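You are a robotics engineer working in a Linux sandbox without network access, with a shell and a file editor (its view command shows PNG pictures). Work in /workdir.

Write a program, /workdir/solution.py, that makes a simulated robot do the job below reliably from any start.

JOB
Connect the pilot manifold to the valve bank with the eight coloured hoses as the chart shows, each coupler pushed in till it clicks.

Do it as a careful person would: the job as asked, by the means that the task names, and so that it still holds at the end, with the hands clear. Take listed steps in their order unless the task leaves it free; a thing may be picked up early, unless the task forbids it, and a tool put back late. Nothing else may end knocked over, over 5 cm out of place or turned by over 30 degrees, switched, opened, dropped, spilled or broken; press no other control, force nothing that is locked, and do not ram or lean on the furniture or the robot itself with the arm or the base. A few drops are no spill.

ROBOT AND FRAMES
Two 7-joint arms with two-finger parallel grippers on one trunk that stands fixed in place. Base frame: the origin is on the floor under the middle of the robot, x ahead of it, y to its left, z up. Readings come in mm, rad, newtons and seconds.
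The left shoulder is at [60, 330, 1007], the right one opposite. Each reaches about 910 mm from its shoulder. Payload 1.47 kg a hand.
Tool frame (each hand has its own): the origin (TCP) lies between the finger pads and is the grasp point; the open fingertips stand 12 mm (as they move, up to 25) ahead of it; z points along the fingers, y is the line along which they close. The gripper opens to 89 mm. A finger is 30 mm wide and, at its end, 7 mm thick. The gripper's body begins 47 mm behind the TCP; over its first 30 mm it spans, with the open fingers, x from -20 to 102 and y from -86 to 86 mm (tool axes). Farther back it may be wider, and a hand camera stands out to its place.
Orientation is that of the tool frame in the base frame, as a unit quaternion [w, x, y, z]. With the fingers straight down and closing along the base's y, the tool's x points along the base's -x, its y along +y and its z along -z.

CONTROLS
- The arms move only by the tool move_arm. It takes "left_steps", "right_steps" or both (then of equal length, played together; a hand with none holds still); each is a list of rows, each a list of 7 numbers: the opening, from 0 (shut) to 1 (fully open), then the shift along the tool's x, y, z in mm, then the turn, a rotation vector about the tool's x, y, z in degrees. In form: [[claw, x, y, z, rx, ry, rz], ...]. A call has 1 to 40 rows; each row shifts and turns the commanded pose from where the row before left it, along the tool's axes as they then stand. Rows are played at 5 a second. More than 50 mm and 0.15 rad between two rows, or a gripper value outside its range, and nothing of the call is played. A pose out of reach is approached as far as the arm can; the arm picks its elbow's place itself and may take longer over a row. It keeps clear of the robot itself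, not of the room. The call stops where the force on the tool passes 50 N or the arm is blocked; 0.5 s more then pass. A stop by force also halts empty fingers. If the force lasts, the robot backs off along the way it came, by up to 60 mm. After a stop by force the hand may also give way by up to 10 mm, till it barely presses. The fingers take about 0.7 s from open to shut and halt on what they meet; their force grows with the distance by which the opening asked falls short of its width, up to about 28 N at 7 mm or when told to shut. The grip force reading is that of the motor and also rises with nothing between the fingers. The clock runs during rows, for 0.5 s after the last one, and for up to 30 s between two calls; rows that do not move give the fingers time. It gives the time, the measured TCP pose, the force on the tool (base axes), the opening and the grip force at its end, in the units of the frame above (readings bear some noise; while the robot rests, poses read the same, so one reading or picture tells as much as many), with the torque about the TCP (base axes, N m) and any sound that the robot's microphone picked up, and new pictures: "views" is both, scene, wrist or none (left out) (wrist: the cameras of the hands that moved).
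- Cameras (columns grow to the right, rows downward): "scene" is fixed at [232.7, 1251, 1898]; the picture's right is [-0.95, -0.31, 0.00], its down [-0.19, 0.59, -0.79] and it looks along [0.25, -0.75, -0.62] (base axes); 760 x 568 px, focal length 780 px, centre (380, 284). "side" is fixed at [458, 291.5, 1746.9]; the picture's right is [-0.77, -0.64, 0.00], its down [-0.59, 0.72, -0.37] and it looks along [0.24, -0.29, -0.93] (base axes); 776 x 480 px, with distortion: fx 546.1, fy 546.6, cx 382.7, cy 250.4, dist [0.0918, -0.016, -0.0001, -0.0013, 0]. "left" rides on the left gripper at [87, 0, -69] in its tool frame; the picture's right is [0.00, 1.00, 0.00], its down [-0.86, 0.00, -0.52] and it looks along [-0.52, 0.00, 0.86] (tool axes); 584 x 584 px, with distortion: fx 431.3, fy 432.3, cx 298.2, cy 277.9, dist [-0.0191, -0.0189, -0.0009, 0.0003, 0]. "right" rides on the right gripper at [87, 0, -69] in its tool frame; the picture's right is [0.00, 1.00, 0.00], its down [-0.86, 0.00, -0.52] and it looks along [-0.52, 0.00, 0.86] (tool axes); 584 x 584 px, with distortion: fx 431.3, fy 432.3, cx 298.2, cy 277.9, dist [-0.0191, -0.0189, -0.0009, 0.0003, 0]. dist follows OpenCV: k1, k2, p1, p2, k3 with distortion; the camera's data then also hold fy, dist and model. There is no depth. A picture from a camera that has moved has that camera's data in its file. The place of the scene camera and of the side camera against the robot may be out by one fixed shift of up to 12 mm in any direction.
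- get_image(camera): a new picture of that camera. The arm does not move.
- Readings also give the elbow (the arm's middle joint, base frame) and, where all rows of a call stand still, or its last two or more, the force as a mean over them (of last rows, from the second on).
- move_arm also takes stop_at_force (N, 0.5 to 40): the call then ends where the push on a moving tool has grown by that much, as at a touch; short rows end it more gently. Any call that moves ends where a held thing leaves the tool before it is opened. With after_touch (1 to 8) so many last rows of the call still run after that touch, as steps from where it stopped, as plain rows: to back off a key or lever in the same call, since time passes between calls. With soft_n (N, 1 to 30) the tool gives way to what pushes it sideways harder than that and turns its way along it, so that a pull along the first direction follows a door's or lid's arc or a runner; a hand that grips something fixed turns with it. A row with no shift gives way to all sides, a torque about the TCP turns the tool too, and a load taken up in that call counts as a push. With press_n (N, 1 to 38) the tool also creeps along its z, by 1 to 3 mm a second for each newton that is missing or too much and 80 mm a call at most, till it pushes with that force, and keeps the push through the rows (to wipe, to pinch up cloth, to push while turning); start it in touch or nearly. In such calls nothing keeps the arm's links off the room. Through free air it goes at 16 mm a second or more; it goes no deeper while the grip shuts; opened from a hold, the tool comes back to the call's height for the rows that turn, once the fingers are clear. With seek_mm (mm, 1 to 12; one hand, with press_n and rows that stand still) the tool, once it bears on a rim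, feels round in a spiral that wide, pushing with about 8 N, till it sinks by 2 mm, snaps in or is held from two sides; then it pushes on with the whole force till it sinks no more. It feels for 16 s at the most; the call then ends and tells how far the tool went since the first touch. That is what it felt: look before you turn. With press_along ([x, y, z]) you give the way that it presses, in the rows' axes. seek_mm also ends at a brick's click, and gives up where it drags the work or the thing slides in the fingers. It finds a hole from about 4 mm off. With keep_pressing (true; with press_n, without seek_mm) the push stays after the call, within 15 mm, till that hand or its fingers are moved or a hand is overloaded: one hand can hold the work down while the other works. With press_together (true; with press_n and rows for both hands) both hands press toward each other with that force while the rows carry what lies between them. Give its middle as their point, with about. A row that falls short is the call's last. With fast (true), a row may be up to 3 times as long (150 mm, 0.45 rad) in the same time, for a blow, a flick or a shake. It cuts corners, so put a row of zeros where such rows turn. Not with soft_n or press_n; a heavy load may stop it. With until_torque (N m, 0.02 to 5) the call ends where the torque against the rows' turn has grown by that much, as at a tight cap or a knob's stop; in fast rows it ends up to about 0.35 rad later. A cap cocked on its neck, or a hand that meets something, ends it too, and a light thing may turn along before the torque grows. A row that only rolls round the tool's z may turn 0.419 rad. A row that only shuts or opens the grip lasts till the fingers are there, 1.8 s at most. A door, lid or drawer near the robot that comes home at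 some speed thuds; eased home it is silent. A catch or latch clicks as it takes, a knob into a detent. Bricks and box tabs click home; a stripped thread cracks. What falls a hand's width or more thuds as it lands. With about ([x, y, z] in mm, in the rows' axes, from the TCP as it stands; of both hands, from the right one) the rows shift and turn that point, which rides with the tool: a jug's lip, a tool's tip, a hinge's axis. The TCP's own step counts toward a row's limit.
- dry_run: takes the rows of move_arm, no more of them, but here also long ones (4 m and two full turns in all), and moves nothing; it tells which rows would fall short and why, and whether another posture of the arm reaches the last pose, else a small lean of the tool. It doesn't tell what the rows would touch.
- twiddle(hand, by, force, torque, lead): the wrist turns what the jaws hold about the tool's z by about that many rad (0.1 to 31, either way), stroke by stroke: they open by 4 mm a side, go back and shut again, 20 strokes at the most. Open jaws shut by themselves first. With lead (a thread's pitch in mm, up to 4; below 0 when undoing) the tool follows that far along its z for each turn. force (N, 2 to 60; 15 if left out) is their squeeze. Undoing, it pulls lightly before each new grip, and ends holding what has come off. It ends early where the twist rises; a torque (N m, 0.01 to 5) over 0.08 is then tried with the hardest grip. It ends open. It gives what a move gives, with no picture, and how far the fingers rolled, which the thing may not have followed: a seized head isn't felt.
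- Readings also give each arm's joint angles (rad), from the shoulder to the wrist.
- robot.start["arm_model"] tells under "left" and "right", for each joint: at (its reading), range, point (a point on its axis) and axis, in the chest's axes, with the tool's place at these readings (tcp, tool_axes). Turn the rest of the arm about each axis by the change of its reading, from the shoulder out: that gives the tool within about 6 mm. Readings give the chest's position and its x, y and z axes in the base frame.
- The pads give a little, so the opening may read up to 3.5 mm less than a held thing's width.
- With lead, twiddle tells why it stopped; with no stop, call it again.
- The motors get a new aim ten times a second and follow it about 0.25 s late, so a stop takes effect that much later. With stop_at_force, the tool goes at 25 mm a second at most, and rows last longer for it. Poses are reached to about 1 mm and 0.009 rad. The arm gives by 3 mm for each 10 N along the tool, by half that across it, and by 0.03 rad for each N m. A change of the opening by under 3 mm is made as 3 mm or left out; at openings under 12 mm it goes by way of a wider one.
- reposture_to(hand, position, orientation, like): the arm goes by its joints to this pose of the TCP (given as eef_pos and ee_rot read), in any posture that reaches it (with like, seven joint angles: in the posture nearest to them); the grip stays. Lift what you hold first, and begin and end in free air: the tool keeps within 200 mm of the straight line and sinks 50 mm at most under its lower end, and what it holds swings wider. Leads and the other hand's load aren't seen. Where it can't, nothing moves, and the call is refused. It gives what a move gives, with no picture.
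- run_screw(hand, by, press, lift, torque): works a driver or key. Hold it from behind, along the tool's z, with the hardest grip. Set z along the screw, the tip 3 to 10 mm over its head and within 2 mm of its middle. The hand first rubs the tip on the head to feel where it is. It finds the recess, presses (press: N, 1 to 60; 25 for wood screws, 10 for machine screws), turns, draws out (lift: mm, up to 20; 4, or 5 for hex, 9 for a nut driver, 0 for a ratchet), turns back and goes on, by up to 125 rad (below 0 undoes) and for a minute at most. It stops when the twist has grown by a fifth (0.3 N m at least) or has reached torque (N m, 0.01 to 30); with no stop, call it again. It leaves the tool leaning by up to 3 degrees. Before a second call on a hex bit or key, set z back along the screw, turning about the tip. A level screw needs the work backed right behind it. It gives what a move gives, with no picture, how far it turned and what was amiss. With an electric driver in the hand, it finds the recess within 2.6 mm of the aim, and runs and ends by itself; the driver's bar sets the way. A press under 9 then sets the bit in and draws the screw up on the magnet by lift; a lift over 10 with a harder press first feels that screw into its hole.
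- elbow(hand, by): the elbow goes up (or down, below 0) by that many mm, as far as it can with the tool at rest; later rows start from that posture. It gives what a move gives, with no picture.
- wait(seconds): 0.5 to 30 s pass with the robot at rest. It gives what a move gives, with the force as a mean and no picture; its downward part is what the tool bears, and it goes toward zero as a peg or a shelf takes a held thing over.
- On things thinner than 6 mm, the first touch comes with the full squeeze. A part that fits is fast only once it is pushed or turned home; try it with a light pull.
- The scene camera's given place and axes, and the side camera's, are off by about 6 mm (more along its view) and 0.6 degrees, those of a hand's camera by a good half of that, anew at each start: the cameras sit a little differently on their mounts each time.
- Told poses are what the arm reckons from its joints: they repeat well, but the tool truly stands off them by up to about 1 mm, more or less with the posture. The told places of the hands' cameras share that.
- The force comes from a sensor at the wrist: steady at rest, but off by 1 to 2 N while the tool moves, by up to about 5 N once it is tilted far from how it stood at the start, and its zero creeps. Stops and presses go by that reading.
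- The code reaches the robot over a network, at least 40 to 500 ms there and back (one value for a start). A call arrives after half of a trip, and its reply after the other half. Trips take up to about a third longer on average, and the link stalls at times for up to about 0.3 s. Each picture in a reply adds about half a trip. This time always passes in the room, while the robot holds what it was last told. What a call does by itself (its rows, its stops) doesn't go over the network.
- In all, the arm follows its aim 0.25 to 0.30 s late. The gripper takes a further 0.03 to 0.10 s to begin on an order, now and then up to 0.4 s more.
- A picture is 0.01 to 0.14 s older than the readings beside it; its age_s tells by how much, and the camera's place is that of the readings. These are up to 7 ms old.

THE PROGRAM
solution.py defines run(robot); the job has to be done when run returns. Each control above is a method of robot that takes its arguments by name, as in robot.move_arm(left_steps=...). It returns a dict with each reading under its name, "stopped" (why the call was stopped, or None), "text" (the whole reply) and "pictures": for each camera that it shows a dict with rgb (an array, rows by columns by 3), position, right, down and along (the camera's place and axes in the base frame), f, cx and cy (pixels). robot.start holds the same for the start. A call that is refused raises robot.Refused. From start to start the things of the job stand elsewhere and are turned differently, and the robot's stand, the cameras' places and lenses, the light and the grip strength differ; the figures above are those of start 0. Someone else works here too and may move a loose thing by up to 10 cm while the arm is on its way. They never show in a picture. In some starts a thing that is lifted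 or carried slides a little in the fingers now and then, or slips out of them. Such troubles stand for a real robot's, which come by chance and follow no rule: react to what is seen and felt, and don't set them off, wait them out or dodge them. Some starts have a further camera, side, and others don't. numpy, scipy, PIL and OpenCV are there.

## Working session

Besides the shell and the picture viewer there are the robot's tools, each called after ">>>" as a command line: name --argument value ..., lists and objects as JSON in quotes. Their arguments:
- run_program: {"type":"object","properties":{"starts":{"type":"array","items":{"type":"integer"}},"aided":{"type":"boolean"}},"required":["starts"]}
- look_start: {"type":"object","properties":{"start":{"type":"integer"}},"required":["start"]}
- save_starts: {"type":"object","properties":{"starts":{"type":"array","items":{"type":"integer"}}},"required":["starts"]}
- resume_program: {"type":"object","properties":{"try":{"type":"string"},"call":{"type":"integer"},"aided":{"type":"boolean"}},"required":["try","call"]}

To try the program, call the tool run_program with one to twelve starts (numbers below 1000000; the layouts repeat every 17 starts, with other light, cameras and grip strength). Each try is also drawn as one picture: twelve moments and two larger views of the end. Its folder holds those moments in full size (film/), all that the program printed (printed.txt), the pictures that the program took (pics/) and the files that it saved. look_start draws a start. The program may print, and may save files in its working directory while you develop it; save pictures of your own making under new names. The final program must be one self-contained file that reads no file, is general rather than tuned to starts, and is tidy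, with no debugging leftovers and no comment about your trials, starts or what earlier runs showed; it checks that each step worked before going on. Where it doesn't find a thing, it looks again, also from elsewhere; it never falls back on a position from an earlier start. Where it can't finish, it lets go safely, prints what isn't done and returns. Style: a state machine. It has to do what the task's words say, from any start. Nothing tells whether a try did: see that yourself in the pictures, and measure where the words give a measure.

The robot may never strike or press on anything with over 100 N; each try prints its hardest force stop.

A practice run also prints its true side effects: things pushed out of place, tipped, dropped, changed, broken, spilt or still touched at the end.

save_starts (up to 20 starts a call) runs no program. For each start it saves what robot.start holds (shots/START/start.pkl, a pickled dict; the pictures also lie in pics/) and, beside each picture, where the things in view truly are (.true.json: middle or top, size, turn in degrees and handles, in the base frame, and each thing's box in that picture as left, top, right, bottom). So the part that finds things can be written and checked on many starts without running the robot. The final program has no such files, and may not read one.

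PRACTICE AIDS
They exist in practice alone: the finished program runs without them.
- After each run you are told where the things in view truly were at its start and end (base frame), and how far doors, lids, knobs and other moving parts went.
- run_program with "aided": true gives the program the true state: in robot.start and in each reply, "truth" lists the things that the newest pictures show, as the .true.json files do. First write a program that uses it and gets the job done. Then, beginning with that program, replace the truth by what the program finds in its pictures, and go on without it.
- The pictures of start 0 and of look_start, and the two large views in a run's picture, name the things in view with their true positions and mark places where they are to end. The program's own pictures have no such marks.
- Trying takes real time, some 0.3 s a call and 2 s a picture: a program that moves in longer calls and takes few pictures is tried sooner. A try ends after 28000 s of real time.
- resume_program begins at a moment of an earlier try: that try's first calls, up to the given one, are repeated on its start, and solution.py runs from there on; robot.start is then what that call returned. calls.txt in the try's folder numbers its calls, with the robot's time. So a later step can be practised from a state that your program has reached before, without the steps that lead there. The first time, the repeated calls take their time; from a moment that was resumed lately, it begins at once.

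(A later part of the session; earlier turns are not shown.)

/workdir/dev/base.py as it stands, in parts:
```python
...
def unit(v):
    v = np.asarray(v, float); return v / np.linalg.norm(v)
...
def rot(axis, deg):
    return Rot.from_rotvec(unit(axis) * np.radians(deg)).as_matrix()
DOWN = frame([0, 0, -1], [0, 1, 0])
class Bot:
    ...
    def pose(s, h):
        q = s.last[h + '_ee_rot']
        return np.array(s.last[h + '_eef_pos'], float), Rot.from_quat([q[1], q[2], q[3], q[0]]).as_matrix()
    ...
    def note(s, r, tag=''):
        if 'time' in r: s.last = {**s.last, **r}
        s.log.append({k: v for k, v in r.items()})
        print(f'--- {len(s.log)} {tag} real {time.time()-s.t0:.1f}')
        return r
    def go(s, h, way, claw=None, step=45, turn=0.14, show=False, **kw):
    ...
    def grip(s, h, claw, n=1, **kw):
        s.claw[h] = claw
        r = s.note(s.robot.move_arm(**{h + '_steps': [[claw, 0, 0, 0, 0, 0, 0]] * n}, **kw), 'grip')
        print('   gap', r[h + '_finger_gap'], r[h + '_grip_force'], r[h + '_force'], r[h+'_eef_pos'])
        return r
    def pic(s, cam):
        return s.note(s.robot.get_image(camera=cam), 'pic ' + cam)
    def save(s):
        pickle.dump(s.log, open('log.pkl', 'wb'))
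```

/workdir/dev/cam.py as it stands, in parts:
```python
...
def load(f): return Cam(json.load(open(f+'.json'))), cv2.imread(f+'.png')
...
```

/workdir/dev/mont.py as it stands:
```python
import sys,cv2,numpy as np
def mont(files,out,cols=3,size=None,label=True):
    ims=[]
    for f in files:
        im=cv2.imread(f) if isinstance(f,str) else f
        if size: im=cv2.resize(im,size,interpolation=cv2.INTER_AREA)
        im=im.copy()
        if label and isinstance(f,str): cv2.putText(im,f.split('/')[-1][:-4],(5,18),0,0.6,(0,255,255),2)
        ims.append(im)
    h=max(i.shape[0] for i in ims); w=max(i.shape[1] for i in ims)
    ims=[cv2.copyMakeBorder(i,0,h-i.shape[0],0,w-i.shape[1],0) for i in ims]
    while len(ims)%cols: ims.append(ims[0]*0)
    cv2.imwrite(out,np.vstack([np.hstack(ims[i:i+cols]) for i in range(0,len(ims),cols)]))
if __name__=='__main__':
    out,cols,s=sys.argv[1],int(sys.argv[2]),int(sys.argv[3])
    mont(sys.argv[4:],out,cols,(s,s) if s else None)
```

View /workdir/tmp/m.png

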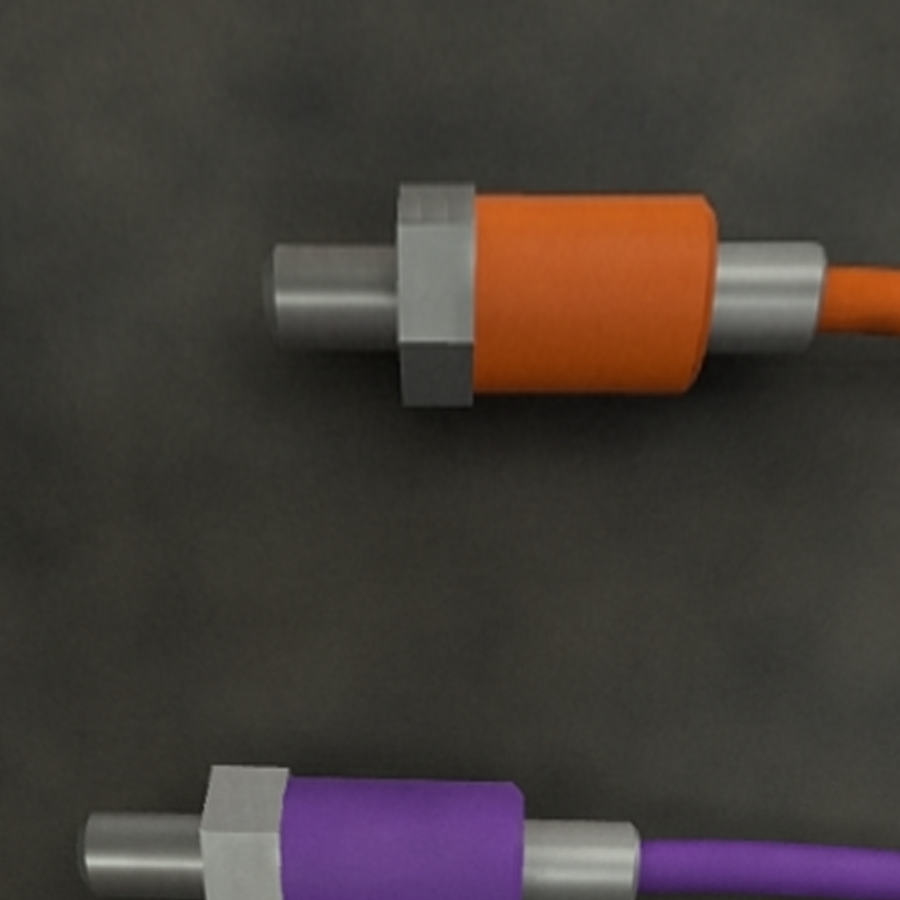

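View /workdir/tmp/m2.png

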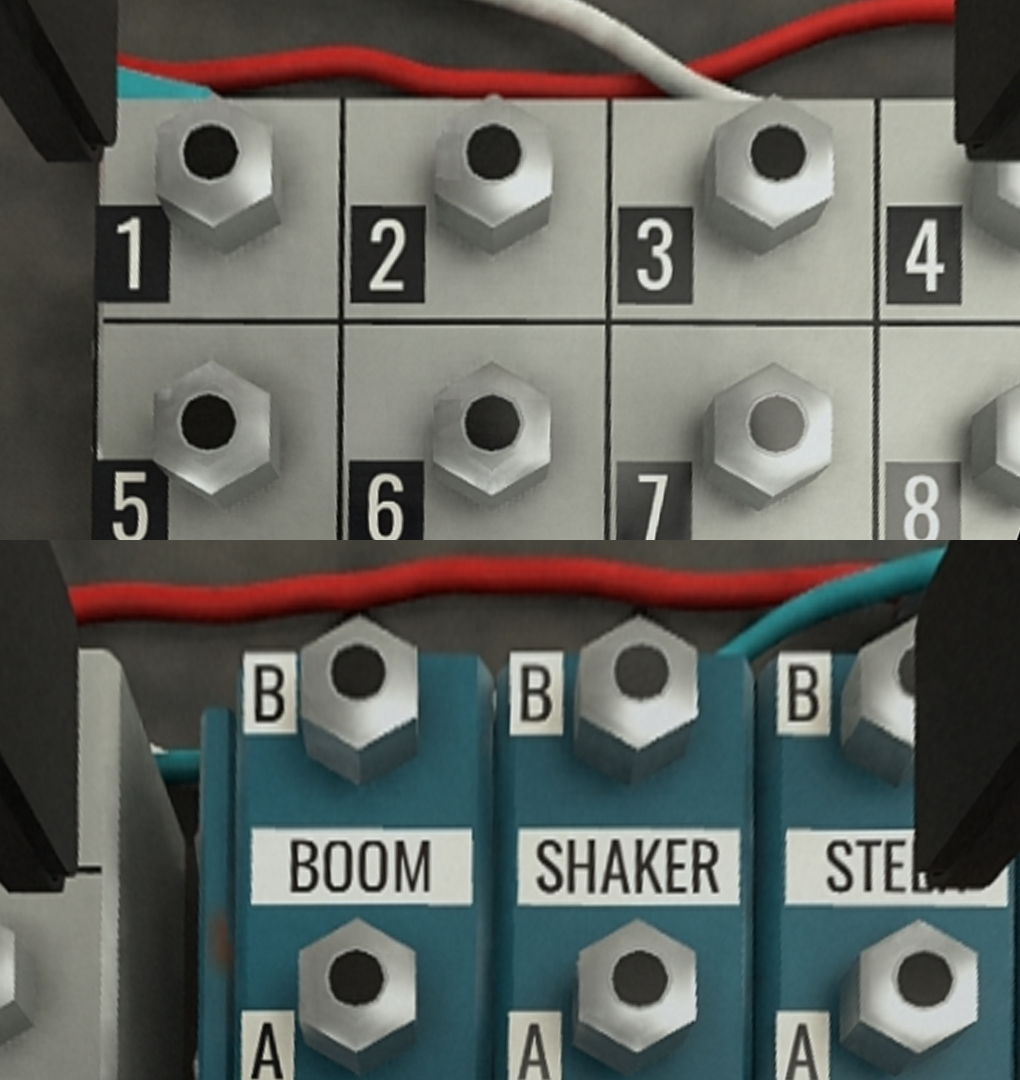

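```bash
cd /workdir; cat > dev/kin.py <<'EOF'
class Kin:
    def __init__(s, start, h):
        m = start['arm_model'][h]
        C = np.array(start['chest axes'], float).T; c = np.array(start['chest position'], float)
        s.at = np.array(m['at']); s.lim = np.array(m['range'])
        s.pt = np.array(m['point']) @ C.T + c; s.ax = np.array([unit(a) for a in m['axis']]) @ C.T
        s.tcp = C @ np.array(m['tcp']) + c
        u, _, vt = np.linalg.svd(C @ np.array(m['tool_axes']).T); s.R0 = u @ vt
        s.K = np.array([[[0, -a[2], a[1]], [a[2], 0, -a[0]], [-a[1], a[0], 0]] for a in s.ax]); s.K2 = s.K @ s.K
    def fk(s, q):
        d = np.asarray(q) - s.at
        Rs = np.eye(3) + np.sin(d)[:, None, None] * s.K + (1 - np.cos(d))[:, None, None] * s.K2
        R = np.eye(3); t = np.zeros(3); P = np.zeros((7, 3)); A = np.zeros((7, 3))
        for i in range(7):
            P[i] = R @ s.pt[i] + t; A[i] = R @ s.ax[i]
            R = R @ Rs[i]; t = P[i] - R @ s.pt[i]
        return R @ s.tcp + t, R @ s.R0, P, A
    def ik(s, p, R, q, iters=60, margin=0.08):
        q = np.array(q, float); lo = s.lim[:, 0] + margin; hi = s.lim[:, 1] - margin; lo[3] = 0.55
        for it in range(iters):
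            p0, R0, P, A = s.fk(q)
            e = np.r_[p - p0, 200 * cv2.Rodrigues(R @ R0.T)[0].ravel()]
            n = np.linalg.norm(e)
            if n < 0.3: return q, True
            J = np.vstack([np.cross(A, p0 - P).T, 200 * A.T])
            if n > 80: e *= 80 / n
            dq = J.T @ np.linalg.solve(J @ J.T + 100 * np.eye(6), e)
            stuck = ((q <= lo) & (dq < 0)) | ((q >= hi) & (dq > 0))
            if stuck.any():
                J[:, stuck] = 0; dq = J.T @ np.linalg.solve(J @ J.T + 100 * np.eye(6), e)
            q = np.clip(q + dq, lo, hi)
        return q, False
EOF
cat > tmp/a.py <<'EOF'
exec(open('dev/base.py').read()); exec(open('dev/kin.py').read())
np.set_printoptions(precision=2,suppress=True,linewidth=200)
st=pickle.load(open('shots/0/start.pkl','rb')); log=pickle.load(open('runs/002_start0/log.pkl','rb'))
K={h:Kin(st,h) for h in ('left','right')}
for r in log:
    if 'time' in r:
        for h in K:
            p,R,P,A=K[h].fk(r[h+'_joint angles']); q=r[h+'_ee_rot']
            print(h,p-r[h+'_eef_pos'],round(np.degrees(Rot.from_matrix(R.T@Rot.from_quat([*q[1:],q[0]]).as_matrix()).magnitude()),2),end=' | ')
        print()
for h in K:
  print(h); print(K[h].fk(np.zeros(7)))
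def follow(h,q,way):
    k=K[h]; p,R=k.fk(q)[:2]
    for p1,R1 in way:
        rv=Rot.from_matrix(R1@R.T).as_rotvec(); p1=np.array(p1,float)
        for t in np.linspace(0,1,20)[1:]:
            q,ok=k.ik(p+(p1-p)*t,Rot.from_rotvec(rv*t).as_matrix()@R,q)
        p,R=p1,R1; P=k.fk(q)[2]
        print(h,p1,ok,q,'elbow',P[3],'wrist',P[5])
    return q
RP=rot([0,0,1],90)@DOWN
def ins(yaw,th): return rot([0,0,1],yaw)@rot([0,1,0],-th)@rot([0,0,1],180)@DOWN
follow('left',st['left_joint angles'],[([630,293,850],RP),([630,293,765],RP),([630,293,850],RP),([677,164,850],ins(0,85)),([677,164,810],ins(0,85)),([677,164,810],ins(-30,85)),([720,24,810],ins(-30,85)),([720,24,810],ins(0,85))])
RP=rot([0,0,1],-90)@DOWN
follow('right',st['right_joint angles'],[([630,-203,850],rot([0,0,1],45)@DOWN),([630,-203,850],rot([0,0,1],180)@DOWN),([630,-203,850],RP),([630,-203,765],RP),([677,-40,810],ins(0,85)),([677,-40,810],ins(30,85)),([720,-180,810],ins(0,85))])
EOF
python3 tmp/a.py
```

```text
left [ 0.47 -0.35  0.54] 0.11 | right [0.75 0.   0.63] 0.17 | 
left [0.13 0.2  0.75] 0.11 | right [-0.05  0.07  0.33] 0.17 | 
left [-0.23  0.25 -0.82] 0.06 | right [0.75 0.   0.73] 0.17 | 
left [-0.51 -0.98 -0.4 ] 0.09 | right [-0.02 -0.06  0.18] 0.01 | 
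left [-0.04 -0.04  0.15] 0.12 | right [0.25 0.07 0.33] 0.17 | 
left [-0.2   0.01 -0.62] 0.11 | right [-0.04  0.21 -0.06] 0.07 | 
left [-0.31 -0.25  0.18] 0.06 | right [-0.04  0.21 -0.06] 0.07 | 
left [-0.27 -0.54 -0.02] 0.12 | right [-0.04  0.11 -0.06] 0.11 | 
left [-0.07 -0.14 -0.1 ] 0.13 | right [-0.04  0.11 -0.06] 0.11 | 
left [-0.17 -0.34 -0.2 ] 0.06 | right [-0.26  0.28 -0.1 ] 0.07 | 
left [ 0.13  0.06 -0.2 ] 0.06 | right [-0.25 -0.01 -0.36] 0.19 | 
left [ 0.14 -0.75  0.12] 0.05 | right [-0.54  0.84  0.19] 0.16 | 
left [ 0.11  0.19 -0.52] 0.1 | right [-0.44  0.84  0.19] 0.16 | 
left [ 0.21  0.29 -0.42] 0.1 | right [-0.44  0.84  0.19] 0.16 | 
left [ 0.21  0.29 -0.42] 0.1 | right [-0.44  0.84  0.19] 0.16 | 
left
(array([ -40.97,  330.02, 1889.45]), array([[-1.,  0.,  0.],
       [-0., -1.,  0.],
       [ 0.,  0.,  1.]]), array([[  60.1 ,  330.  , 1007.1 ],
       [  60.1 ,  330.  , 1007.1 ],
       [  60.09,  329.95, 1300.06],
       [ 112.62,  329.94, 1300.05],
       [  35.02,  329.99, 1642.57],
       [  35.02,  329.99, 1642.57],
       [ -40.95,  329.98, 1739.65]]), array([[ 0.,  0., -1.],
       [ 0.,  1.,  0.],
       [-0., -0., -1.],
       [ 0.,  1., -0.],
       [-0., -0., -1.],
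       [ 0.,  1., -0.],
       [-0., -0., -1.]]))
right
(array([ -40.97, -329.95, 1889.44]), array([[-1., -0.,  0.],
       [ 0., -1.,  0.],
       [ 0.,  0.,  1.]]), array([[  60.1 , -330.  , 1007.1 ],
       [  60.1 , -330.  , 1007.1 ],
       [  60.1 , -330.  , 1300.05],
       [ 112.59, -330.04, 1300.09],
       [  35.05, -330.01, 1642.59],
       [  35.05, -330.01, 1642.59],
       [ -40.98, -329.98, 1739.64]]), array([[ 0.,  0.,  1.],
       [-0.,  1.,  0.],
       [-0.,  0.,  1.],
       [ 0.,  1.,  0.],
       [-0.,  0.,  1.],
       [ 0.,  1., -0.],
       [ 0.,  0.,  1.]]))
left [630. 293. 850.] True [ 0.44  0.5  -0.44  1.77  0.26  0.93 -1.67] elbow [ 234.48  271.69 1241.12] wrist [ 554.42  285.16 1096.88]
left [630. 293. 765.] True [ 0.41  0.65 -0.38  1.8   0.34  0.76 -1.72] elbow [ 266.18  262.54 1210.95] wrist [ 554.89  281.4  1011.88]
left [630. 293. 850.] True [ 0.44  0.5  -0.44  1.77  0.26  0.93 -1.67] elbow [ 234.47  271.65 1241.12] wrist [ 554.39  285.16 1096.87]
left [677. 164. 850.] False [ 1.69  1.98 -1.41  1.93  2.97  0.28 -0.99] elbow [ 81.01  60.32 882.96] wrist [429.75  86.7  850.99]
left [677. 164. 810.] False [ 1.67  1.98 -1.36  1.86  2.97  0.22 -0.99] elbow [ 85.87  61.82 880.65] wrist [431.86  78.94 822.88]
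left [677. 164. 810.] False [ 1.6   1.98 -1.45  2.16  2.97  1.07 -1.18] elbow [103.4   62.03 885.07] wrist [433.51 181.02 899.68]
left [720.  24. 810.] False [ 1.55  1.98 -1.53  1.71  2.97  0.66 -1.11] elbow [118.65  63.23 888.87] wrist [468.84  50.37 865.55]
left [720.  24. 810.] False [ 1.42  1.98 -1.51  1.23  2.97 -0.17 -1.01] elbow [152.86  73.71 887.59] wrist [471.01 -43.22 795.66]
right [ 630. -203.  850.] False [ 2.41 -1.49 -1.42  1.62 -1.49  1.72 -2.97] elbow [ 312.04 -485.6  1037.29] wrist [ 581.39 -267.62 1094.34]
right [ 630. -203.  850.] False [ 2.97 -1.53  2.97  0.55 -2.97  3.03 -2.97] elbow [ 349.39 -387.74  967.44] wrist [ 678.37 -462.32  869.83]
right [ 630. -203.  850.] False [ 2.97 -1.67  2.97  0.55 -2.97  3.03 -2.97] elbow [ 340.86 -386.3   925.86] wrist [ 652.75 -458.    781.29]
right [ 630. -203.  765.] False [ 2.97 -1.82  2.97  0.55 -2.97  3.03 -2.97] elbow [ 326.31 -383.84  885.32] wrist [ 614.27 -451.5   696.07]
right [677. -40. 810.] False [ 2.97 -0.22  2.97  2.04 -1.85  0.02 -2.97] elbow [ 171.08 -357.64 1281.9 ] wrist [ 466.39 -464.97 1125.08]
right [677. -40. 810.] False [ 2.97 -0.08  2.97  2.51 -2.51 -0.01 -2.17] elbow [ 132.57 -351.15 1295.02] wrist [ 364.18 -435.01 1044.73]
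right [ 720. -180.  810.] False [ 2.97 -1.94  2.97  0.55 -2.97 -1.58 -2.97] elbow [ 308.95 -380.91  851.94] wrist [ 570.96 -444.19  626.84]
```

```bash
cd /workdir; cat > tmp/a.py <<'EOF'
exec(open('dev/base.py').read()); exec(open('dev/kin.py').read())
np.set_printoptions(precision=2,suppress=True,linewidth=200)
st=pickle.load(open('shots/0/start.pkl','rb'))
K={h:Kin(st,h) for h in ('left','right')}
rng=np.random.default_rng(0)
def sols(h,p,R,n=60):
    k=K[h]; out=[]; sg=-1 if h=='left' else 1
    for i in range(n):
        q0=np.array([rng.uniform(-1,1),rng.uniform(0,1),rng.uniform(-1,1),rng.uniform(1,2),rng.uniform(-3,3),rng.uniform(-1,2),rng.uniform(-3,3)])
        q,ok=k.ik(np.array(p,float),R,q0,100)
        if ok:
            P=k.fk(q)[2]
            if P[3][2]>1050 and q[1]>-0.2: out.append((q,P))
    out.sort(key=lambda t:t[0][4])
    print(h,p,len(out))
    for q,P in out[::max(1,len(out)//7)]: print('   ',q,'elbow',P[3].round(),'wrist',P[5].round())
def ins(yaw,th): return rot([0,0,1],yaw)@rot([0,1,0],-th)@rot([0,0,1],180)@DOWN
def insB(yaw,th): return rot([0,0,1],yaw)@rot([0,1,0],-th)@DOWN
t=time.time()
sols('left',[677,164,810],ins(0,85))
sols('left',[720,24,810],ins(0,85))
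sols('right',[677,-40,810],ins(0,85))
sols('right',[677,164,810],ins(0,85))
sols('left',[630,293,760],rot([0,0,1],90)@DOWN)
sols('right',[630,-203,760],rot([0,0,1],-90)@DOWN)
print('B')
sols('left',[677,164,810],insB(0,40))
sols('left',[720,24,810],insB(0,40))
sols('left',[630,293,750],rot([0,0,1],90)@ins(0,50))
sols('left',[630,130,750],rot([0,0,1],90)@ins(0,50))
print(time.time()-t)
EOF
python3 tmp/a.py
```

```text
left [677, 164, 810] 33
    [-0.4   0.89  0.75  2.17 -2.97  1.34  2.55] elbow [ 307.  394. 1161.] wrist [437. 207. 894.]
    [-0.09  0.74  0.47  2.16 -2.85  1.28  2.76] elbow [ 293.  328. 1192.] wrist [437. 192. 902.]
    [ 0.02  0.71  0.36  2.16 -2.81  1.26  2.82] elbow [ 287.  307. 1198.] wrist [437. 188. 903.]
    [ 0.31  0.67  0.08  2.14 -2.74  1.2   2.97] elbow [ 271.  258. 1204.] wrist [438. 177. 906.]
    [ 0.96  0.79 -0.57  2.1  -2.59  1.   -2.97] elbow [ 220.  150. 1182.] wrist [438. 151. 906.]
    [ 1.44  1.26 -1.07  2.02 -2.5   0.66 -2.46] elbow [ 143.   51. 1072.] wrist [436. 116. 890.]
    [ 0.26  1.14  0.21  1.89  0.36 -1.44 -0.22] elbow [ 336.  246. 1083.] wrist [425. 147. 758.]
    [ 0.51  1.12 -0.09  1.92  0.47 -1.36  0.02] elbow [ 312.  194. 1088.] wrist [424. 166. 756.]
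    [ 1.    1.28 -0.64  1.99  0.63 -1.13  0.52] elbow [ 245.  101. 1050.] wrist [425. 202. 766.]
left [720, 24, 810] 15
    [ 0.03  1.03  0.65  1.76 -2.73  1.28  2.46] elbow [ 331.  289. 1123.] wrist [479.  72. 890.]
    [ 0.15  0.96  0.51  1.75 -2.65  1.23  2.55] elbow [ 320.  264. 1137.] wrist [480.  66. 894.]
    [ 0.28  0.92  0.36  1.74 -2.58  1.17  2.63] elbow [ 307.  239. 1146.] wrist [480.  61. 898.]
    [ 0.56  0.88  0.03  1.71 -2.46  1.05  2.78] elbow [ 279.  191. 1154.] wrist [480.  51. 902.]
    [ 0.6   0.88 -0.01  1.71 -2.44  1.03  2.8 ] elbow [ 275.  185. 1153.] wrist [480.  49. 903.]
    [ 0.86  0.92 -0.33  1.68 -2.33  0.89  2.94] elbow [ 244.  141. 1145.] wrist [481.  39. 906.]
    [ 0.92  0.94 -0.4   1.67 -2.3   0.86  2.97] elbow [ 237.  132. 1141.] wrist [481.  37. 906.]
    [ 1.34  1.29 -1.01  1.6  -2.08  0.46 -2.97] elbow [ 169.   59. 1062.] wrist [481.  11. 906.]
right [677, -40, 810] 27
    [-0.31  1.23  0.99  1.98 -2.97  1.48  2.22] elbow [ 346. -375. 1077.] wrist [ 435. -101.  877.]
    [-0.21  1.11  0.89  1.97 -2.87  1.45  2.34] elbow [ 340. -348. 1107.] wrist [436. -95. 884.]
    [-0.03  0.96  0.69  1.96 -2.73  1.38  2.5 ] elbow [ 323. -304. 1143.] wrist [436. -86. 892.]
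    [ 0.44  0.79  0.2   1.92 -2.51  1.2   2.77] elbow [ 277. -217. 1177.] wrist [437. -68. 902.]
    [ 0.86  0.81 -0.27  1.89 -2.36  1.01  2.97] elbow [ 231. -151. 1173.] wrist [438. -53. 906.]
    [ 1.39  1.12 -0.91  1.82 -2.17  0.62 -2.97] elbow [ 150.  -63. 1104.] wrist [438. -27. 906.]
    [ 1.39  1.13 -0.91  1.82 -2.17  0.62 -2.97] elbow [ 150.  -63. 1104.] wrist [438. -27. 906.]
    [ 0.69  1.22  0.01  1.59  0.74 -1.24 -0.23] elbow [ 286. -143. 1057.] wrist [425. -23. 758.]
    [ 0.86  1.23 -0.21  1.62  0.84 -1.14 -0.08] elbow [ 260. -115. 1056.] wrist [424. -34. 756.]
right [677, 164, 810] 9
    [ 0.49  1.25  0.62  1.27 -2.48  1.31  2.27] elbow [ 303. -166. 1059.] wrist [435. 106. 880.]
    [ 0.57  1.21  0.49  1.26 -2.38  1.25  2.32] elbow [ 291. -153. 1068.] wrist [436. 108. 883.]
    [ 0.58  1.2   0.48  1.26 -2.37  1.25  2.33] elbow [ 290. -151. 1069.] wrist [436. 109. 884.]
    [ 0.58  1.2   0.47  1.26 -2.37  1.25  2.33] elbow [ 289. -151. 1070.] wrist [436. 109. 884.]
    [ 0.65  1.18  0.37  1.25 -2.3   1.2   2.37] elbow [ 280. -141. 1074.] wrist [436. 111. 886.]
    [ 0.87  1.14  0.    1.22 -2.05  1.03  2.47] elbow [ 246. -110. 1081.] wrist [436. 116. 891.]
    [ 0.9   1.15 -0.05  1.22 -2.02  1.01  2.48] elbow [ 241. -105. 1080.] wrist [436. 117. 891.]
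    [ 0.91  1.15 -0.06  1.22 -2.01  1.01  2.48] elbow [ 241. -105. 1080.] wrist [436. 117. 891.]
    [ 1.15  1.21 -0.48  1.2  -1.72  0.79  2.54] elbow [ 202.  -75. 1067.] wrist [437. 121. 894.]
left [630, 293, 760] 33
    [-0.7   0.9   0.92  1.75 -0.87  0.95 -0.98] elbow [ 278.  458. 1164.] wrist [ 567.  335. 1007.]
    [-0.58  0.8   0.76  1.77 -0.7   0.86 -1.07] elbow [ 277.  430. 1184.] wrist [ 563.  330. 1007.]
    [-0.39  0.7   0.52  1.79 -0.47  0.78 -1.2 ] elbow [ 276.  391. 1202.] wrist [ 559.  320. 1007.]
    [-0.16  0.64  0.25  1.81 -0.22  0.73 -1.36] elbow [ 274.  351. 1213.] wrist [ 556.  309. 1007.]
    [ 0.13  0.62 -0.07  1.81  0.06  0.71 -1.55] elbow [ 272.  307. 1215.] wrist [ 554.  295. 1007.]
    [ 0.15  0.62 -0.1   1.81  0.09  0.71 -1.56] elbow [ 271.  303. 1215.] wrist [ 554.  294. 1007.]
    [ 0.38  0.65 -0.36  1.8   0.32  0.74 -1.71] elbow [ 268.  265. 1210.] wrist [ 555.  282. 1007.]
    [ 0.62  0.74 -0.64  1.78  0.59  0.82 -1.88] elbow [ 264.  222. 1194.] wrist [ 557.  270. 1007.]
    [ 0.77  0.84 -0.83  1.76  0.78  0.9  -1.99] elbow [ 261.  190. 1176.] wrist [ 560.  262. 1007.]
right [630, -203, 760] 37
    [-0.67  1.21  1.24  1.66 -1.22  1.23 -0.71] elbow [ 310. -466. 1095.] wrist [ 581. -261. 1007.]
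    [-0.49  0.9   0.87  1.7  -0.83  0.96 -0.86] elbow [ 301. -412. 1162.] wrist [ 573. -253. 1007.]
    [-0.43  0.85  0.79  1.71 -0.75  0.91 -0.9 ] elbow [ 298. -399. 1172.] wrist [ 570. -250. 1007.]
    [-0.21  0.73  0.5   1.73 -0.46  0.8  -1.06] elbow [ 289. -353. 1195.] wrist [ 563. -240. 1007.]
    [-0.03  0.68  0.28  1.74 -0.26  0.76 -1.19] elbow [ 283. -322. 1204.] wrist [ 560. -231. 1007.]
    [ 0.26  0.65 -0.05  1.75  0.04  0.74 -1.38] elbow [ 273. -276. 1208.] wrist [ 555. -218. 1007.]
    [ 0.34  0.66 -0.14  1.75  0.13  0.74 -1.43] elbow [ 270. -263. 1207.] wrist [ 554. -214. 1007.]
    [ 0.64  0.72 -0.49  1.73  0.45  0.8  -1.63] elbow [ 259. -213. 1196.] wrist [ 554. -198. 1007.]
B
left [677, 164, 810] 57
    [ 0.68  0.76 -0.47  1.53 -2.97 -0.26  0.29] elbow [ 258.  200. 1188.] wrist [ 574.  143. 1046.]
    [-0.14  0.61  0.4   1.9  -1.72  0.3  -1.41] elbow [ 267.  339. 1220.] wrist [ 527.  239. 1007.]
    [ 0.45  0.59 -0.31  1.89 -1.5  -0.01 -1.38] elbow [ 251.  255. 1222.] wrist [ 529.  239. 1008.]
    [ 0.73  0.65 -0.61  2.   -0.95 -0.17 -1.8 ] elbow [ 238.  211. 1214.] wrist [505. 238. 988.]
    [ 0.75  0.64 -0.37  2.05  0.66 -0.18  2.97] elbow [ 231.  198. 1212.] wrist [461. 151. 951.]
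    [ 1.12  0.84 -0.77  1.89  1.62  0.11  2.26] elbow [ 199.  128. 1176.] wrist [481. 106. 968.]
    [ 0.64  0.74 -0.31  1.55  2.77 -0.26  0.8 ] elbow [ 258.  203. 1189.] wrist [ 559.  110. 1033.]
    [ 0.65  0.75 -0.37  1.53  2.97 -0.26  0.61] elbow [ 259.  202. 1188.] wrist [ 566.  121. 1039.]
left [720, 24, 810] 36
    [-0.1   0.98  0.8   1.53 -1.67  0.73 -1.61] elbow [ 326.  319. 1141.] wrist [559. 100. 997.]
    [ 0.1   0.86  0.48  1.53 -1.46  0.54 -1.61] elbow [ 308.  281. 1164.] wrist [559. 100. 997.]
    [ 0.38  0.79  0.08  1.55 -1.17  0.35 -1.69] elbow [ 286.  235. 1175.] wrist [554. 100. 993.]
    [ 0.59  0.79 -0.2   1.58 -0.88  0.22 -1.84] elbow [ 269.  202. 1176.] wrist [546.  97. 986.]
    [ 0.65  0.8  -0.27  1.6  -0.76  0.19 -1.91] elbow [ 264.  192. 1174.] wrist [542.  96. 983.]
    [ 1.11  1.   -0.74  1.61  0.7   0.18 -2.97] elbow [ 211.  105. 1132.] wrist [504.  37. 951.]
    [ 1.35  1.34 -1.18  1.53  1.42  0.51  2.97] elbow [ 172.   58. 1055.] wrist [504.  12. 951.]
    [ 1.35  1.34 -1.18  1.53  1.42  0.51  2.97] elbow [ 171.   58. 1054.] wrist [504.  12. 951.]
left [630, 293, 750] 20
    [-0.24  1.16  0.92  1.45 -1.5   1.77  2.57] elbow [ 343.  356. 1095.] wrist [589. 145. 958.]
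    [-0.07  1.01  0.61  1.46 -1.27  1.57  2.54] elbow [ 333.  318. 1126.] wrist [587. 144. 957.]
    [ 0.14  0.92  0.29  1.47 -1.05  1.4   2.48] elbow [ 319.  277. 1143.] wrist [583. 143. 955.]
    [ 0.21  0.91  0.2   1.48 -0.98  1.36  2.46] elbow [ 315.  265. 1146.] wrist [582. 142. 954.]
    [ 0.3   0.9   0.07  1.49 -0.9   1.31  2.43] elbow [ 309.  249. 1148.] wrist [580. 141. 953.]
    [ 0.33  0.9   0.03  1.49 -0.87  1.29  2.42] elbow [ 307.  244. 1149.] wrist [580. 140. 952.]
    [ 0.52  0.91 -0.23  1.51 -0.68  1.19  2.33] elbow [ 294.  210. 1147.] wrist [575. 137. 949.]
    [ 0.58  0.92 -0.31  1.51 -0.62  1.16  2.29] elbow [ 289.  199. 1144.] wrist [573. 136. 947.]
    [ 0.62  0.93 -0.36  1.52 -0.58  1.14  2.27] elbow [ 286.  192. 1143.] wrist [572. 135. 946.]
    [ 0.91  1.09 -0.77  1.54 -0.16  1.04  2.04] elbow [ 258.  133. 1110.] wrist [562. 126. 935.]
left [630, 130, 750] 22
    [ 0.44  1.25  0.37  0.87 -1.    1.73  2.44] elbow [ 317.  188. 1053.] wrist [581. -22. 953.]
    [ 0.53  1.22  0.16  0.89 -0.82  1.66  2.4 ] elbow [ 309.  175. 1059.] wrist [578. -23. 952.]
    [ 0.59  1.21  0.02  0.9  -0.7   1.62  2.36] elbow [ 303.  166. 1060.] wrist [577. -24. 950.]
    [ 0.68  1.21 -0.16  0.91 -0.55  1.57  2.31] elbow [ 294.  153. 1061.] wrist [574. -26. 948.]
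    [ 0.71  1.22 -0.23  0.92 -0.49  1.55  2.29] elbow [ 290.  148. 1060.] wrist [573. -27. 947.]
    [ 0.79  1.25 -0.41  0.93 -0.32  1.52  2.23] elbow [ 280.  136. 1055.] wrist [570. -29. 944.]
    [ 0.81  1.25 -0.45  0.93 -0.29  1.51  2.21] elbow [ 278.  133. 1055.] wrist [569. -30. 944.]
    [ 0.83  1.26 -0.49  0.93 -0.25  1.51  2.2 ] elbow [ 276.  130. 1052.] wrist [568. -30. 943.]
2.551764488220215
```

```bash
cd /workdir; cat >> dev/base.py <<'EOF'
    def post(s, h, p, R, like):
        q = Rot.from_matrix(R).as_quat()
        r = s.note(s.robot.reposture_to(hand=h, position=[float(v) for v in p], orientation=[float(q[3]), *map(float, q[:3])], like=[float(v) for v in like]), 'reposture')
        p1, R1 = s.pose(h)
        print('   t', r['time'], 'err', np.round(p1 - p, 1), round(np.degrees(Rot.from_matrix(R.T @ R1).magnitude()), 2), 'F', r[h + '_force'], 'gap', r[h + '_finger_gap'], 'stopped', r['stopped'], 'q', r[h + '_joint angles'], 'like', np.round(like, 2))
        return r
def ins(yaw,th): return rot([0,0,1],yaw)@rot([0,1,0],-th)@rot([0,0,1],180)@DOWN
def insB(yaw,th): return rot([0,0,1],yaw)@rot([0,1,0],-th)@DOWN
def truth(r, name):
    for t in r.get('truth', {}) if isinstance(r.get('truth'), list) else r.get('truth', {}).get('things', []):
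        if name in t['name']: print('      ', t)
EOF
cat > dev/e2.py <<'EOF'
def run(robot):
    b = Bot(robot); K = {h: Kin(robot.start, h) for h in ('left', 'right')}
    print(type(robot.start['truth']))
    try:
        h = 'left'
        RP = rot([0,0,1],90) @ DOWN
        b.go(h, [([630, 296, 850], RP)], claw=0.4, views='wrist')
        b.go(h, [([630, 296, 775], RP)], views='wrist')
        b.go(h, [([630, 296, 755], RP)], stop_at_force=4, show=True)
        p, R = b.pose(h)
        b.go(h, [(p + [0, 0, 3], RP)])
        b.grip(h, 0, views='wrist')
        r = b.go(h, [([630, 270, 900], RP)], views='both'); truth(r, 'orange')
        RI = ins(0, 88)
        q, ok = K[h].ik(np.array([640, 200, 900.]), RI, [0.02, 0.71, 0.36, 2.16, -2.81, 1.26, 2.82]); print(ok)
        b.post(h, [640, 200, 900], RI, q)
        r = b.pic('side'); truth(r, 'orange'); b.pic('scene')
        r = b.go(h, [([677 - 18, 164, 835], RI)], views='both'); truth(r, 'orange')
    finally:
        b.save()
EOF
cat dev/base.py dev/kin.py dev/e2.py > solution.py
```

```text
(no output)
```

>>> run_program --starts '[0]' --aided true

```text
start 0: the program crashed; ended at 10 s after 7 calls; force stops 0; side effects: ph orange hose a is still touched; picture: runs/003_start0/film.png
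truly, at the start (base frame, mm): red pilot hose middle [794.0, 72.0, 743.0]; red coupler middle [801.0, 319.0, 747.0], turned -9.0 degrees; red coupler middle [796.0, -175.0, 747.0], turned -4.0 degrees; blue pilot hose middle [611.0, -121.0, 743.0]; blue coupler middle [601.0, 127.0, 747.0], turned 2.0 degrees; blue coupler middle [622.0, -369.0, 747.0], turned 2.0 degrees; yellow pilot hose middle [862.0, 36.0, 743.0]; yellow coupler middle [871.0, 284.0, 747.0], turned -2.0 degrees; yellow coupler middle [854.0, -212.0, 747.0], turned -2.0 degrees; green pilot hose middle [539.0, -106.0, 743.0]; green coupler middle [539.0, 142.0, 747.0], turned 0.0 degrees; green coupler middle [538.0, -355.0, 747.0], turned 0.0 degrees; orange pilot hose middle [630.0, 45.0, 743.0]; orange coupler middle [630.0, 293.0, 747.0], turned 0.0 degrees; orange coupler middle [630.0, -203.0, 747.0], turned 0.0 degrees; white pilot hose middle [769.0, -42.0, 745.0]
truly, at the end (base frame, mm): red pilot hose middle [794.0, 72.0, 743.0]; red coupler middle [801.0, 319.0, 747.0], turned -9.0 degrees; red coupler middle [796.0, -175.0, 747.0], turned -4.0 degrees; blue pilot hose middle [611.0, -121.0, 743.0]; blue coupler middle [601.0, 127.0, 747.0], turned 2.0 degrees; blue coupler middle [622.0, -369.0, 747.0], turned 2.0 degrees; yellow pilot hose middle [862.0, 36.0, 743.0]; yellow coupler middle [871.0, 284.0, 747.0], turned -2.0 degrees; yellow coupler middle [854.0, -212.0, 747.0], turned -2.0 degrees; green pilot hose middle [539.0, -106.0, 743.0]; green coupler middle [539.0, 142.0, 747.0], turned 0.0 degrees; green coupler middle [538.0, -355.0, 747.0], turned 0.0 degrees; orange pilot hose middle [630.0, 36.0, 800.0]; orange coupler middle [630.0, 268.0, 881.0], turned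 -1.0 degrees; orange coupler middle [630.0, -202.0, 747.0], turned -1.0 degrees; white pilot hose middle [769.0, -42.0, 745.0]
: [266.9, 265.1, 1211.2]
right_eef_pos: [419.6, -195.5, 1011.8]
right_ee_rot: [0.0, 0.0, 1.0, 0.0]
right_force: [0.3, 0.0, 0.4]
right_wrist_torque: [0.0, 0.04, 0.0]
right_finger_gap: 89.0
right_grip_force: 0.1
right_joint angles: [1.405, -0.531, -0.866, 2.213, -0.41, 1.312, -2.421]
right_elbow: [80.0, -454.1, 1276.9]
left joints allow a turn about the tool's z of: [2.094, -5.236]
chest position: [0.1, -0.0, 1007.1]
chest axes: [[1.0, 0.0, 0.0], [0.0, 1.0, 0.0], [0.0, 0.0, 1.0]]
stopped in row 1 (left hand): the force on the tool changed by as much as was asked; the commanded pose now lies on the row's line, as far along as the tool got
--- 4 left 1 rows real 6.8
   t 7.0 err [0.1 0.  0.2] 0.16 F [0.0, 0.1, -0.1] gap 35.8 stopped None q [0.394, 0.644, -0.375, 1.801, 0.325, 0.757, -1.721]
--- 5 grip real 9.0
   gap 16.3 27.3 [0.0, -0.3, -0.1] [630.5, 295.8, 766.7]
--- 6 left 4 rows real 13.7
   t 9.9 err [-0.5  0.2  0.4] 0.16 F [-0.1, -0.1, -0.5] gap 16.3 stopped None q [0.452, 0.431, -0.412, 1.705, 0.195, 1.047, -1.595]
       {'name': 'orange pilot hose', 'centre': [630.0, 37.0, 799.0], 'corners': [[630.0, 243.0, 881.0], [630.0, 243.0, 881.0], [630.0, -177.0, 747.0], [630.0, -177.0, 747.0]], 'top_z': 881.0}
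       {'name': 'orange coupler', 'centre': [630.0, 268.0, 881.0], 'size': [17.0, 14.0, 53.0], 'yaw': -1.0, 'tilt': 90, 'foot_top_z': [870.0, 892.0]}
       {'name': 'orange coupler', 'centre': [630.0, -202.0, 747.0], 'size': [17.0, 14.0, 53.0], 'yaw': -1.0, 'tilt': 90, 'foot_top_z': [736.0, 758.0]}
True
Traceback (most recent call last):
  File "solution.py", line 113, in run
    b.post(h, [640, 200, 900], RI, q)
    ~~~~~~^^^^^^^^^^^^^^^^^^^^^^^^^^^
  File "solution.py", line 57, in post
    r = s.note(s.robot.reposture_to(hand=h, position=[float(v) for v in p], orientation=[float(q[3]), *map(float, q[:3])], like=[float(v) for v in like]), 'reposture')
               ~~~~~~~~~~~~~~~~~~~~^^^^^^^^^^^^^^^^^^^^^^^^^^^^^^^^^^^^^^^^^^^^^^^^^^^^^^^^^^^^^^^^^^^^^^^^^^^^^^^^^^^^^^^^^^^^^^^^^^^^^^^^^^^^^^^^^^^^^^
Refused: it found no way there; nothing moved
```

```bash
cd /workdir; head -24 runs/003_start0/printed.txt; python3 dev/mont.py tmp/m.png 3 0 $(ls runs/003_start0/pics/*.png | grep -v 000_ | head -9)
```

```text
<class 'list'>
--- 1 left 12 rows real 3.3
   t 3.1 err [ 0.3 -0.5  0. ] 0.2 F [0.4, -0.2, 0.3] gap 35.8 stopped None q [0.412, 0.497, -0.408, 1.763, 0.241, 0.93, -1.669]
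--- 2 left 2 rows real 4.7
   t 4.4 err [-0.5  0.9 -0.3] 0.4 F [-0.1, 0.0, -0.7] gap 35.8 stopped None q [0.407, 0.627, -0.389, 1.806, 0.321, 0.766, -1.714]
--- 3 left 1 rows real 5.9
   t 6.1 err [ 0.3 -0.3  8.9] 0.0 F [0.2, -0.1, 0.3] gap 35.8 stopped stopped in row 1 (left hand): the force on the tool changed by as much as was asked; the commanded pose now lies on the row's line, as far along as the tool got q [0.393, 0.651, -0.374, 1.799, 0.328, 0.752, -1.724]
time: 6.1
left_eef_pos: [630.3, 295.7, 763.9]
left_ee_rot: [0.0, 0.707, -0.707, 0.0]
left_force: [0.2, -0.1, 0.3]
left_wrist_torque: [0.01, 0.03, 0.0]
left_finger_gap: 35.8
left_grip_force: 0.1
left_joint angles: [0.393, 0.651, -0.374, 1.799, 0.328, 0.752, -1.724]
left_elbow: [266.9, 265.1, 1211.2]
right_eef_pos: [419.6, -195.5, 1011.8]
right_ee_rot: [0.0, 0.0, 1.0, 0.0]
right_force: [0.3, 0.0, 0.4]
right_wrist_torque: [0.0, 0.04, 0.0]
right_finger_gap: 89.0
right_grip_force: 0.1
right_joint angles: [1.405, -0.531, -0.866, 2.213, -0.41, 1.312, -2.421]
right_elbow: [80.0, -454.1, 1276.9]
```

View /workdir/tmp/m.png

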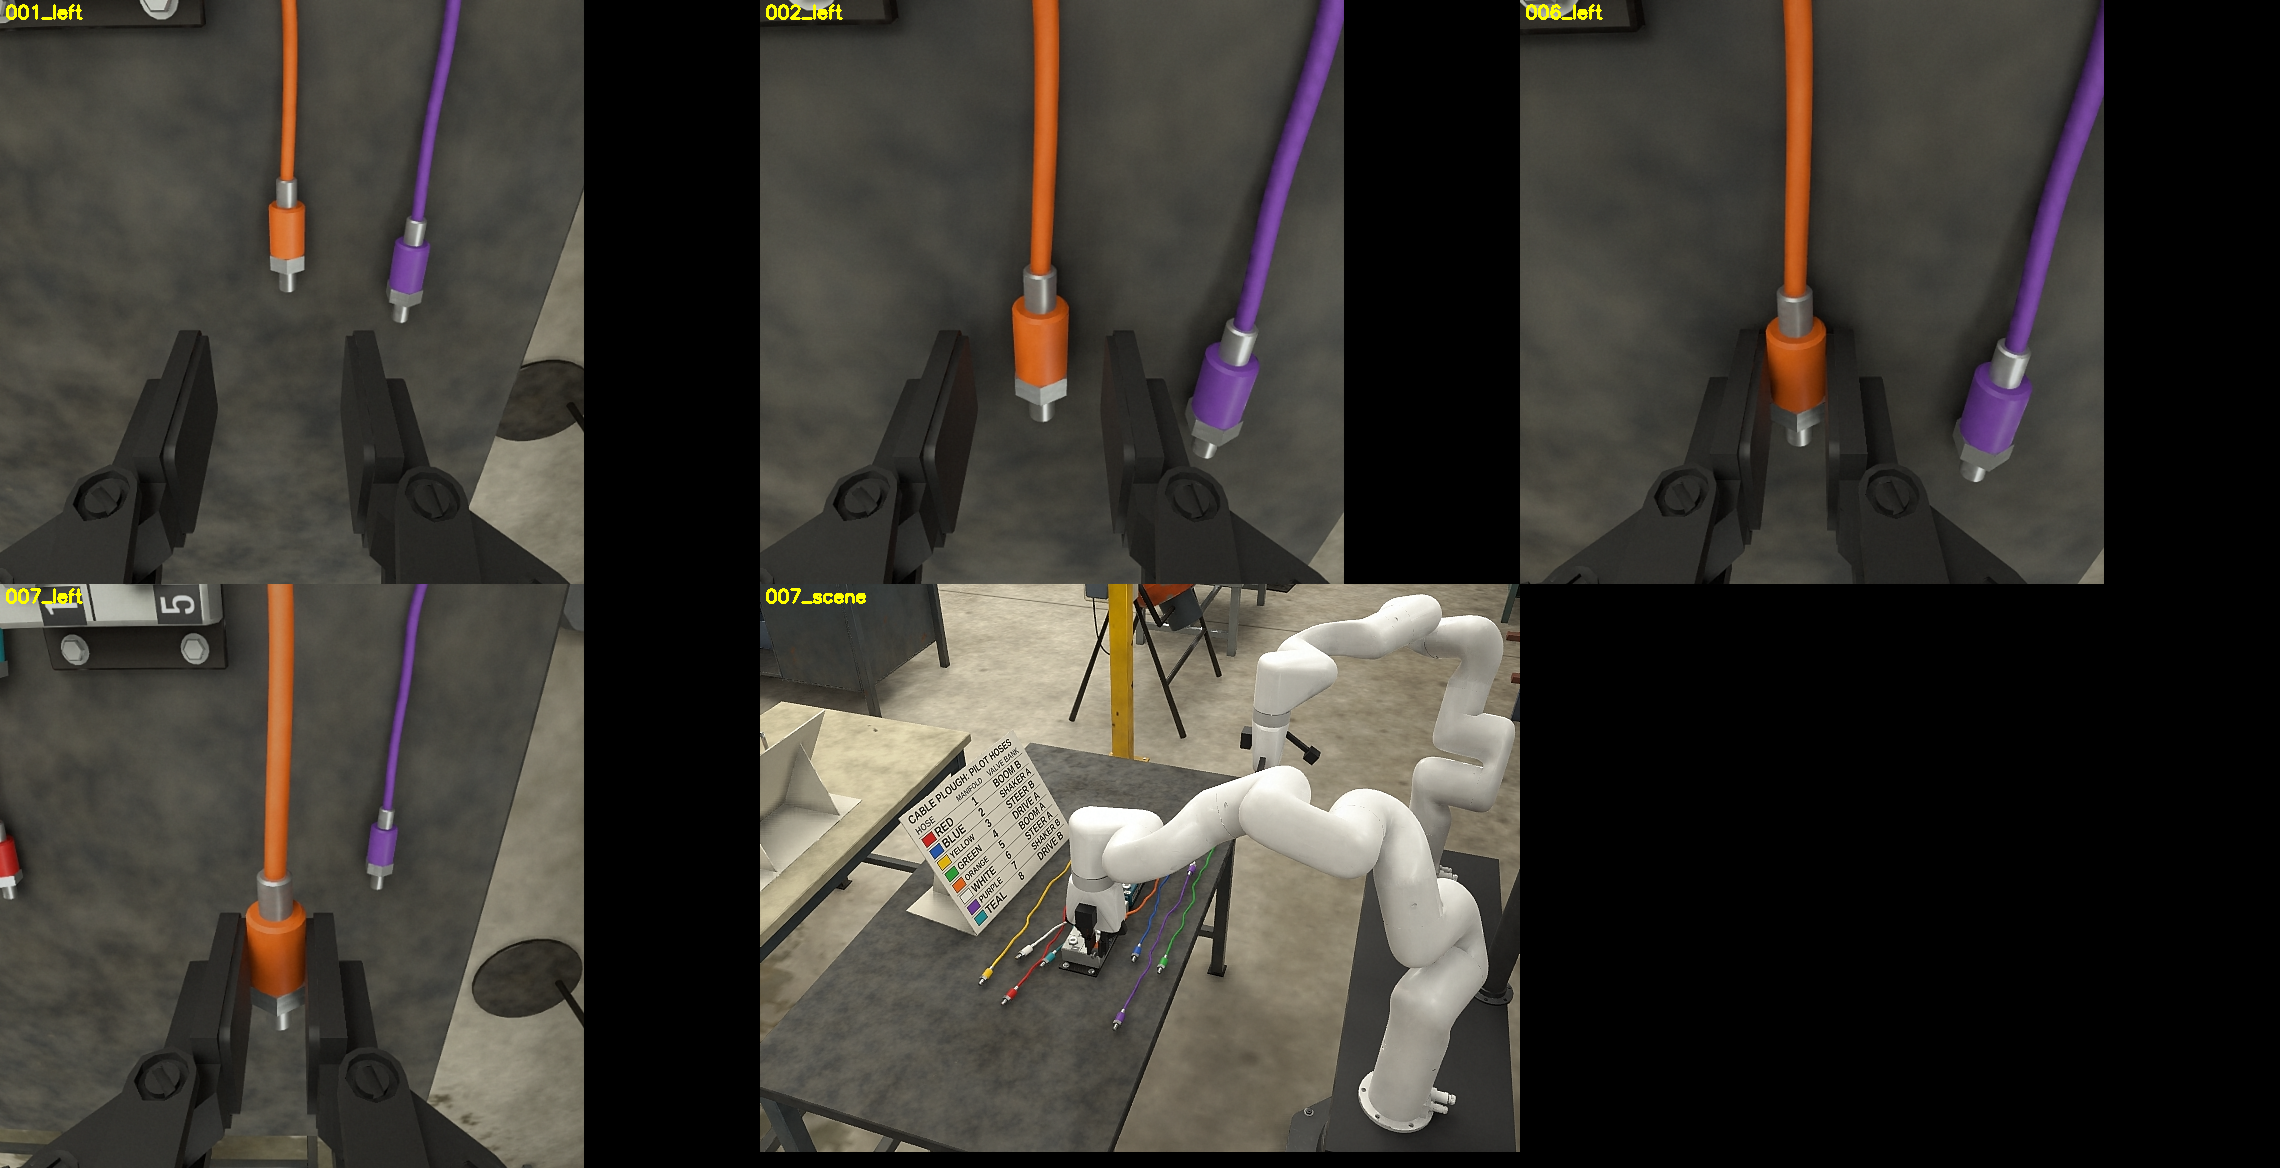

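```bash
cd /workdir; cat >> dev/kin.py <<'EOF'
    def at_point(s, q, p):
        q = np.array(q, float)
        for it in range(30):
            p0, R0, P, A = s.fk(q); e = p - p0; n = np.linalg.norm(e)
            if n < 0.5: break
            J = np.cross(A, p0 - P).T; J[:, 4:] = 0
            q = np.clip(q + J.T @ np.linalg.solve(J @ J.T + 100 * np.eye(3), e * min(1, 60 / n)), s.lim[:, 0] + .08, s.lim[:, 1] - .08)
        return q
def swing(b, k, h, q1, n=4):
    q0 = np.array(b.last[h + '_joint angles']); p0 = k.fk(q0)[0]; p1 = k.fk(q1)[0]
    for t in np.linspace(0, 1, n + 1)[1:]:
        q = k.at_point(q0 + (q1 - q0) * t, p0 + (p1 - p0) * t); p, R = k.fk(q)[:2]
        b.post(h, p, R, q)
EOF
cat > dev/e2.py <<'EOF'
def run(robot):
    b = Bot(robot); st = pickle.load(open('/workdir/shots/0/start.pkl','rb')) if 'arm_model' not in robot.start else robot.start
    K = {h: Kin(st, h) for h in ('left', 'right')}
    try:
        h = 'left'; b.claw[h] = 0
        RI = ins(0, 88)
        q, ok = K[h].ik(np.array([640, 200, 900.]), RI, [0.4, 1.0, 0., 1.9, 0.4, -1.36, 0]); print(ok)
        swing(b, K[h], h, q, 3)
        r = b.pic('side'); truth(r, 'orange'); b.pic('scene')
        r = b.go(h, [([677 - 19, 164, 835], RI)], views='both'); truth(r, 'orange')
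    finally:
        b.save()
EOF
cat dev/base.py dev/kin.py dev/e2.py > solution.py
```

```text
(no output)
```

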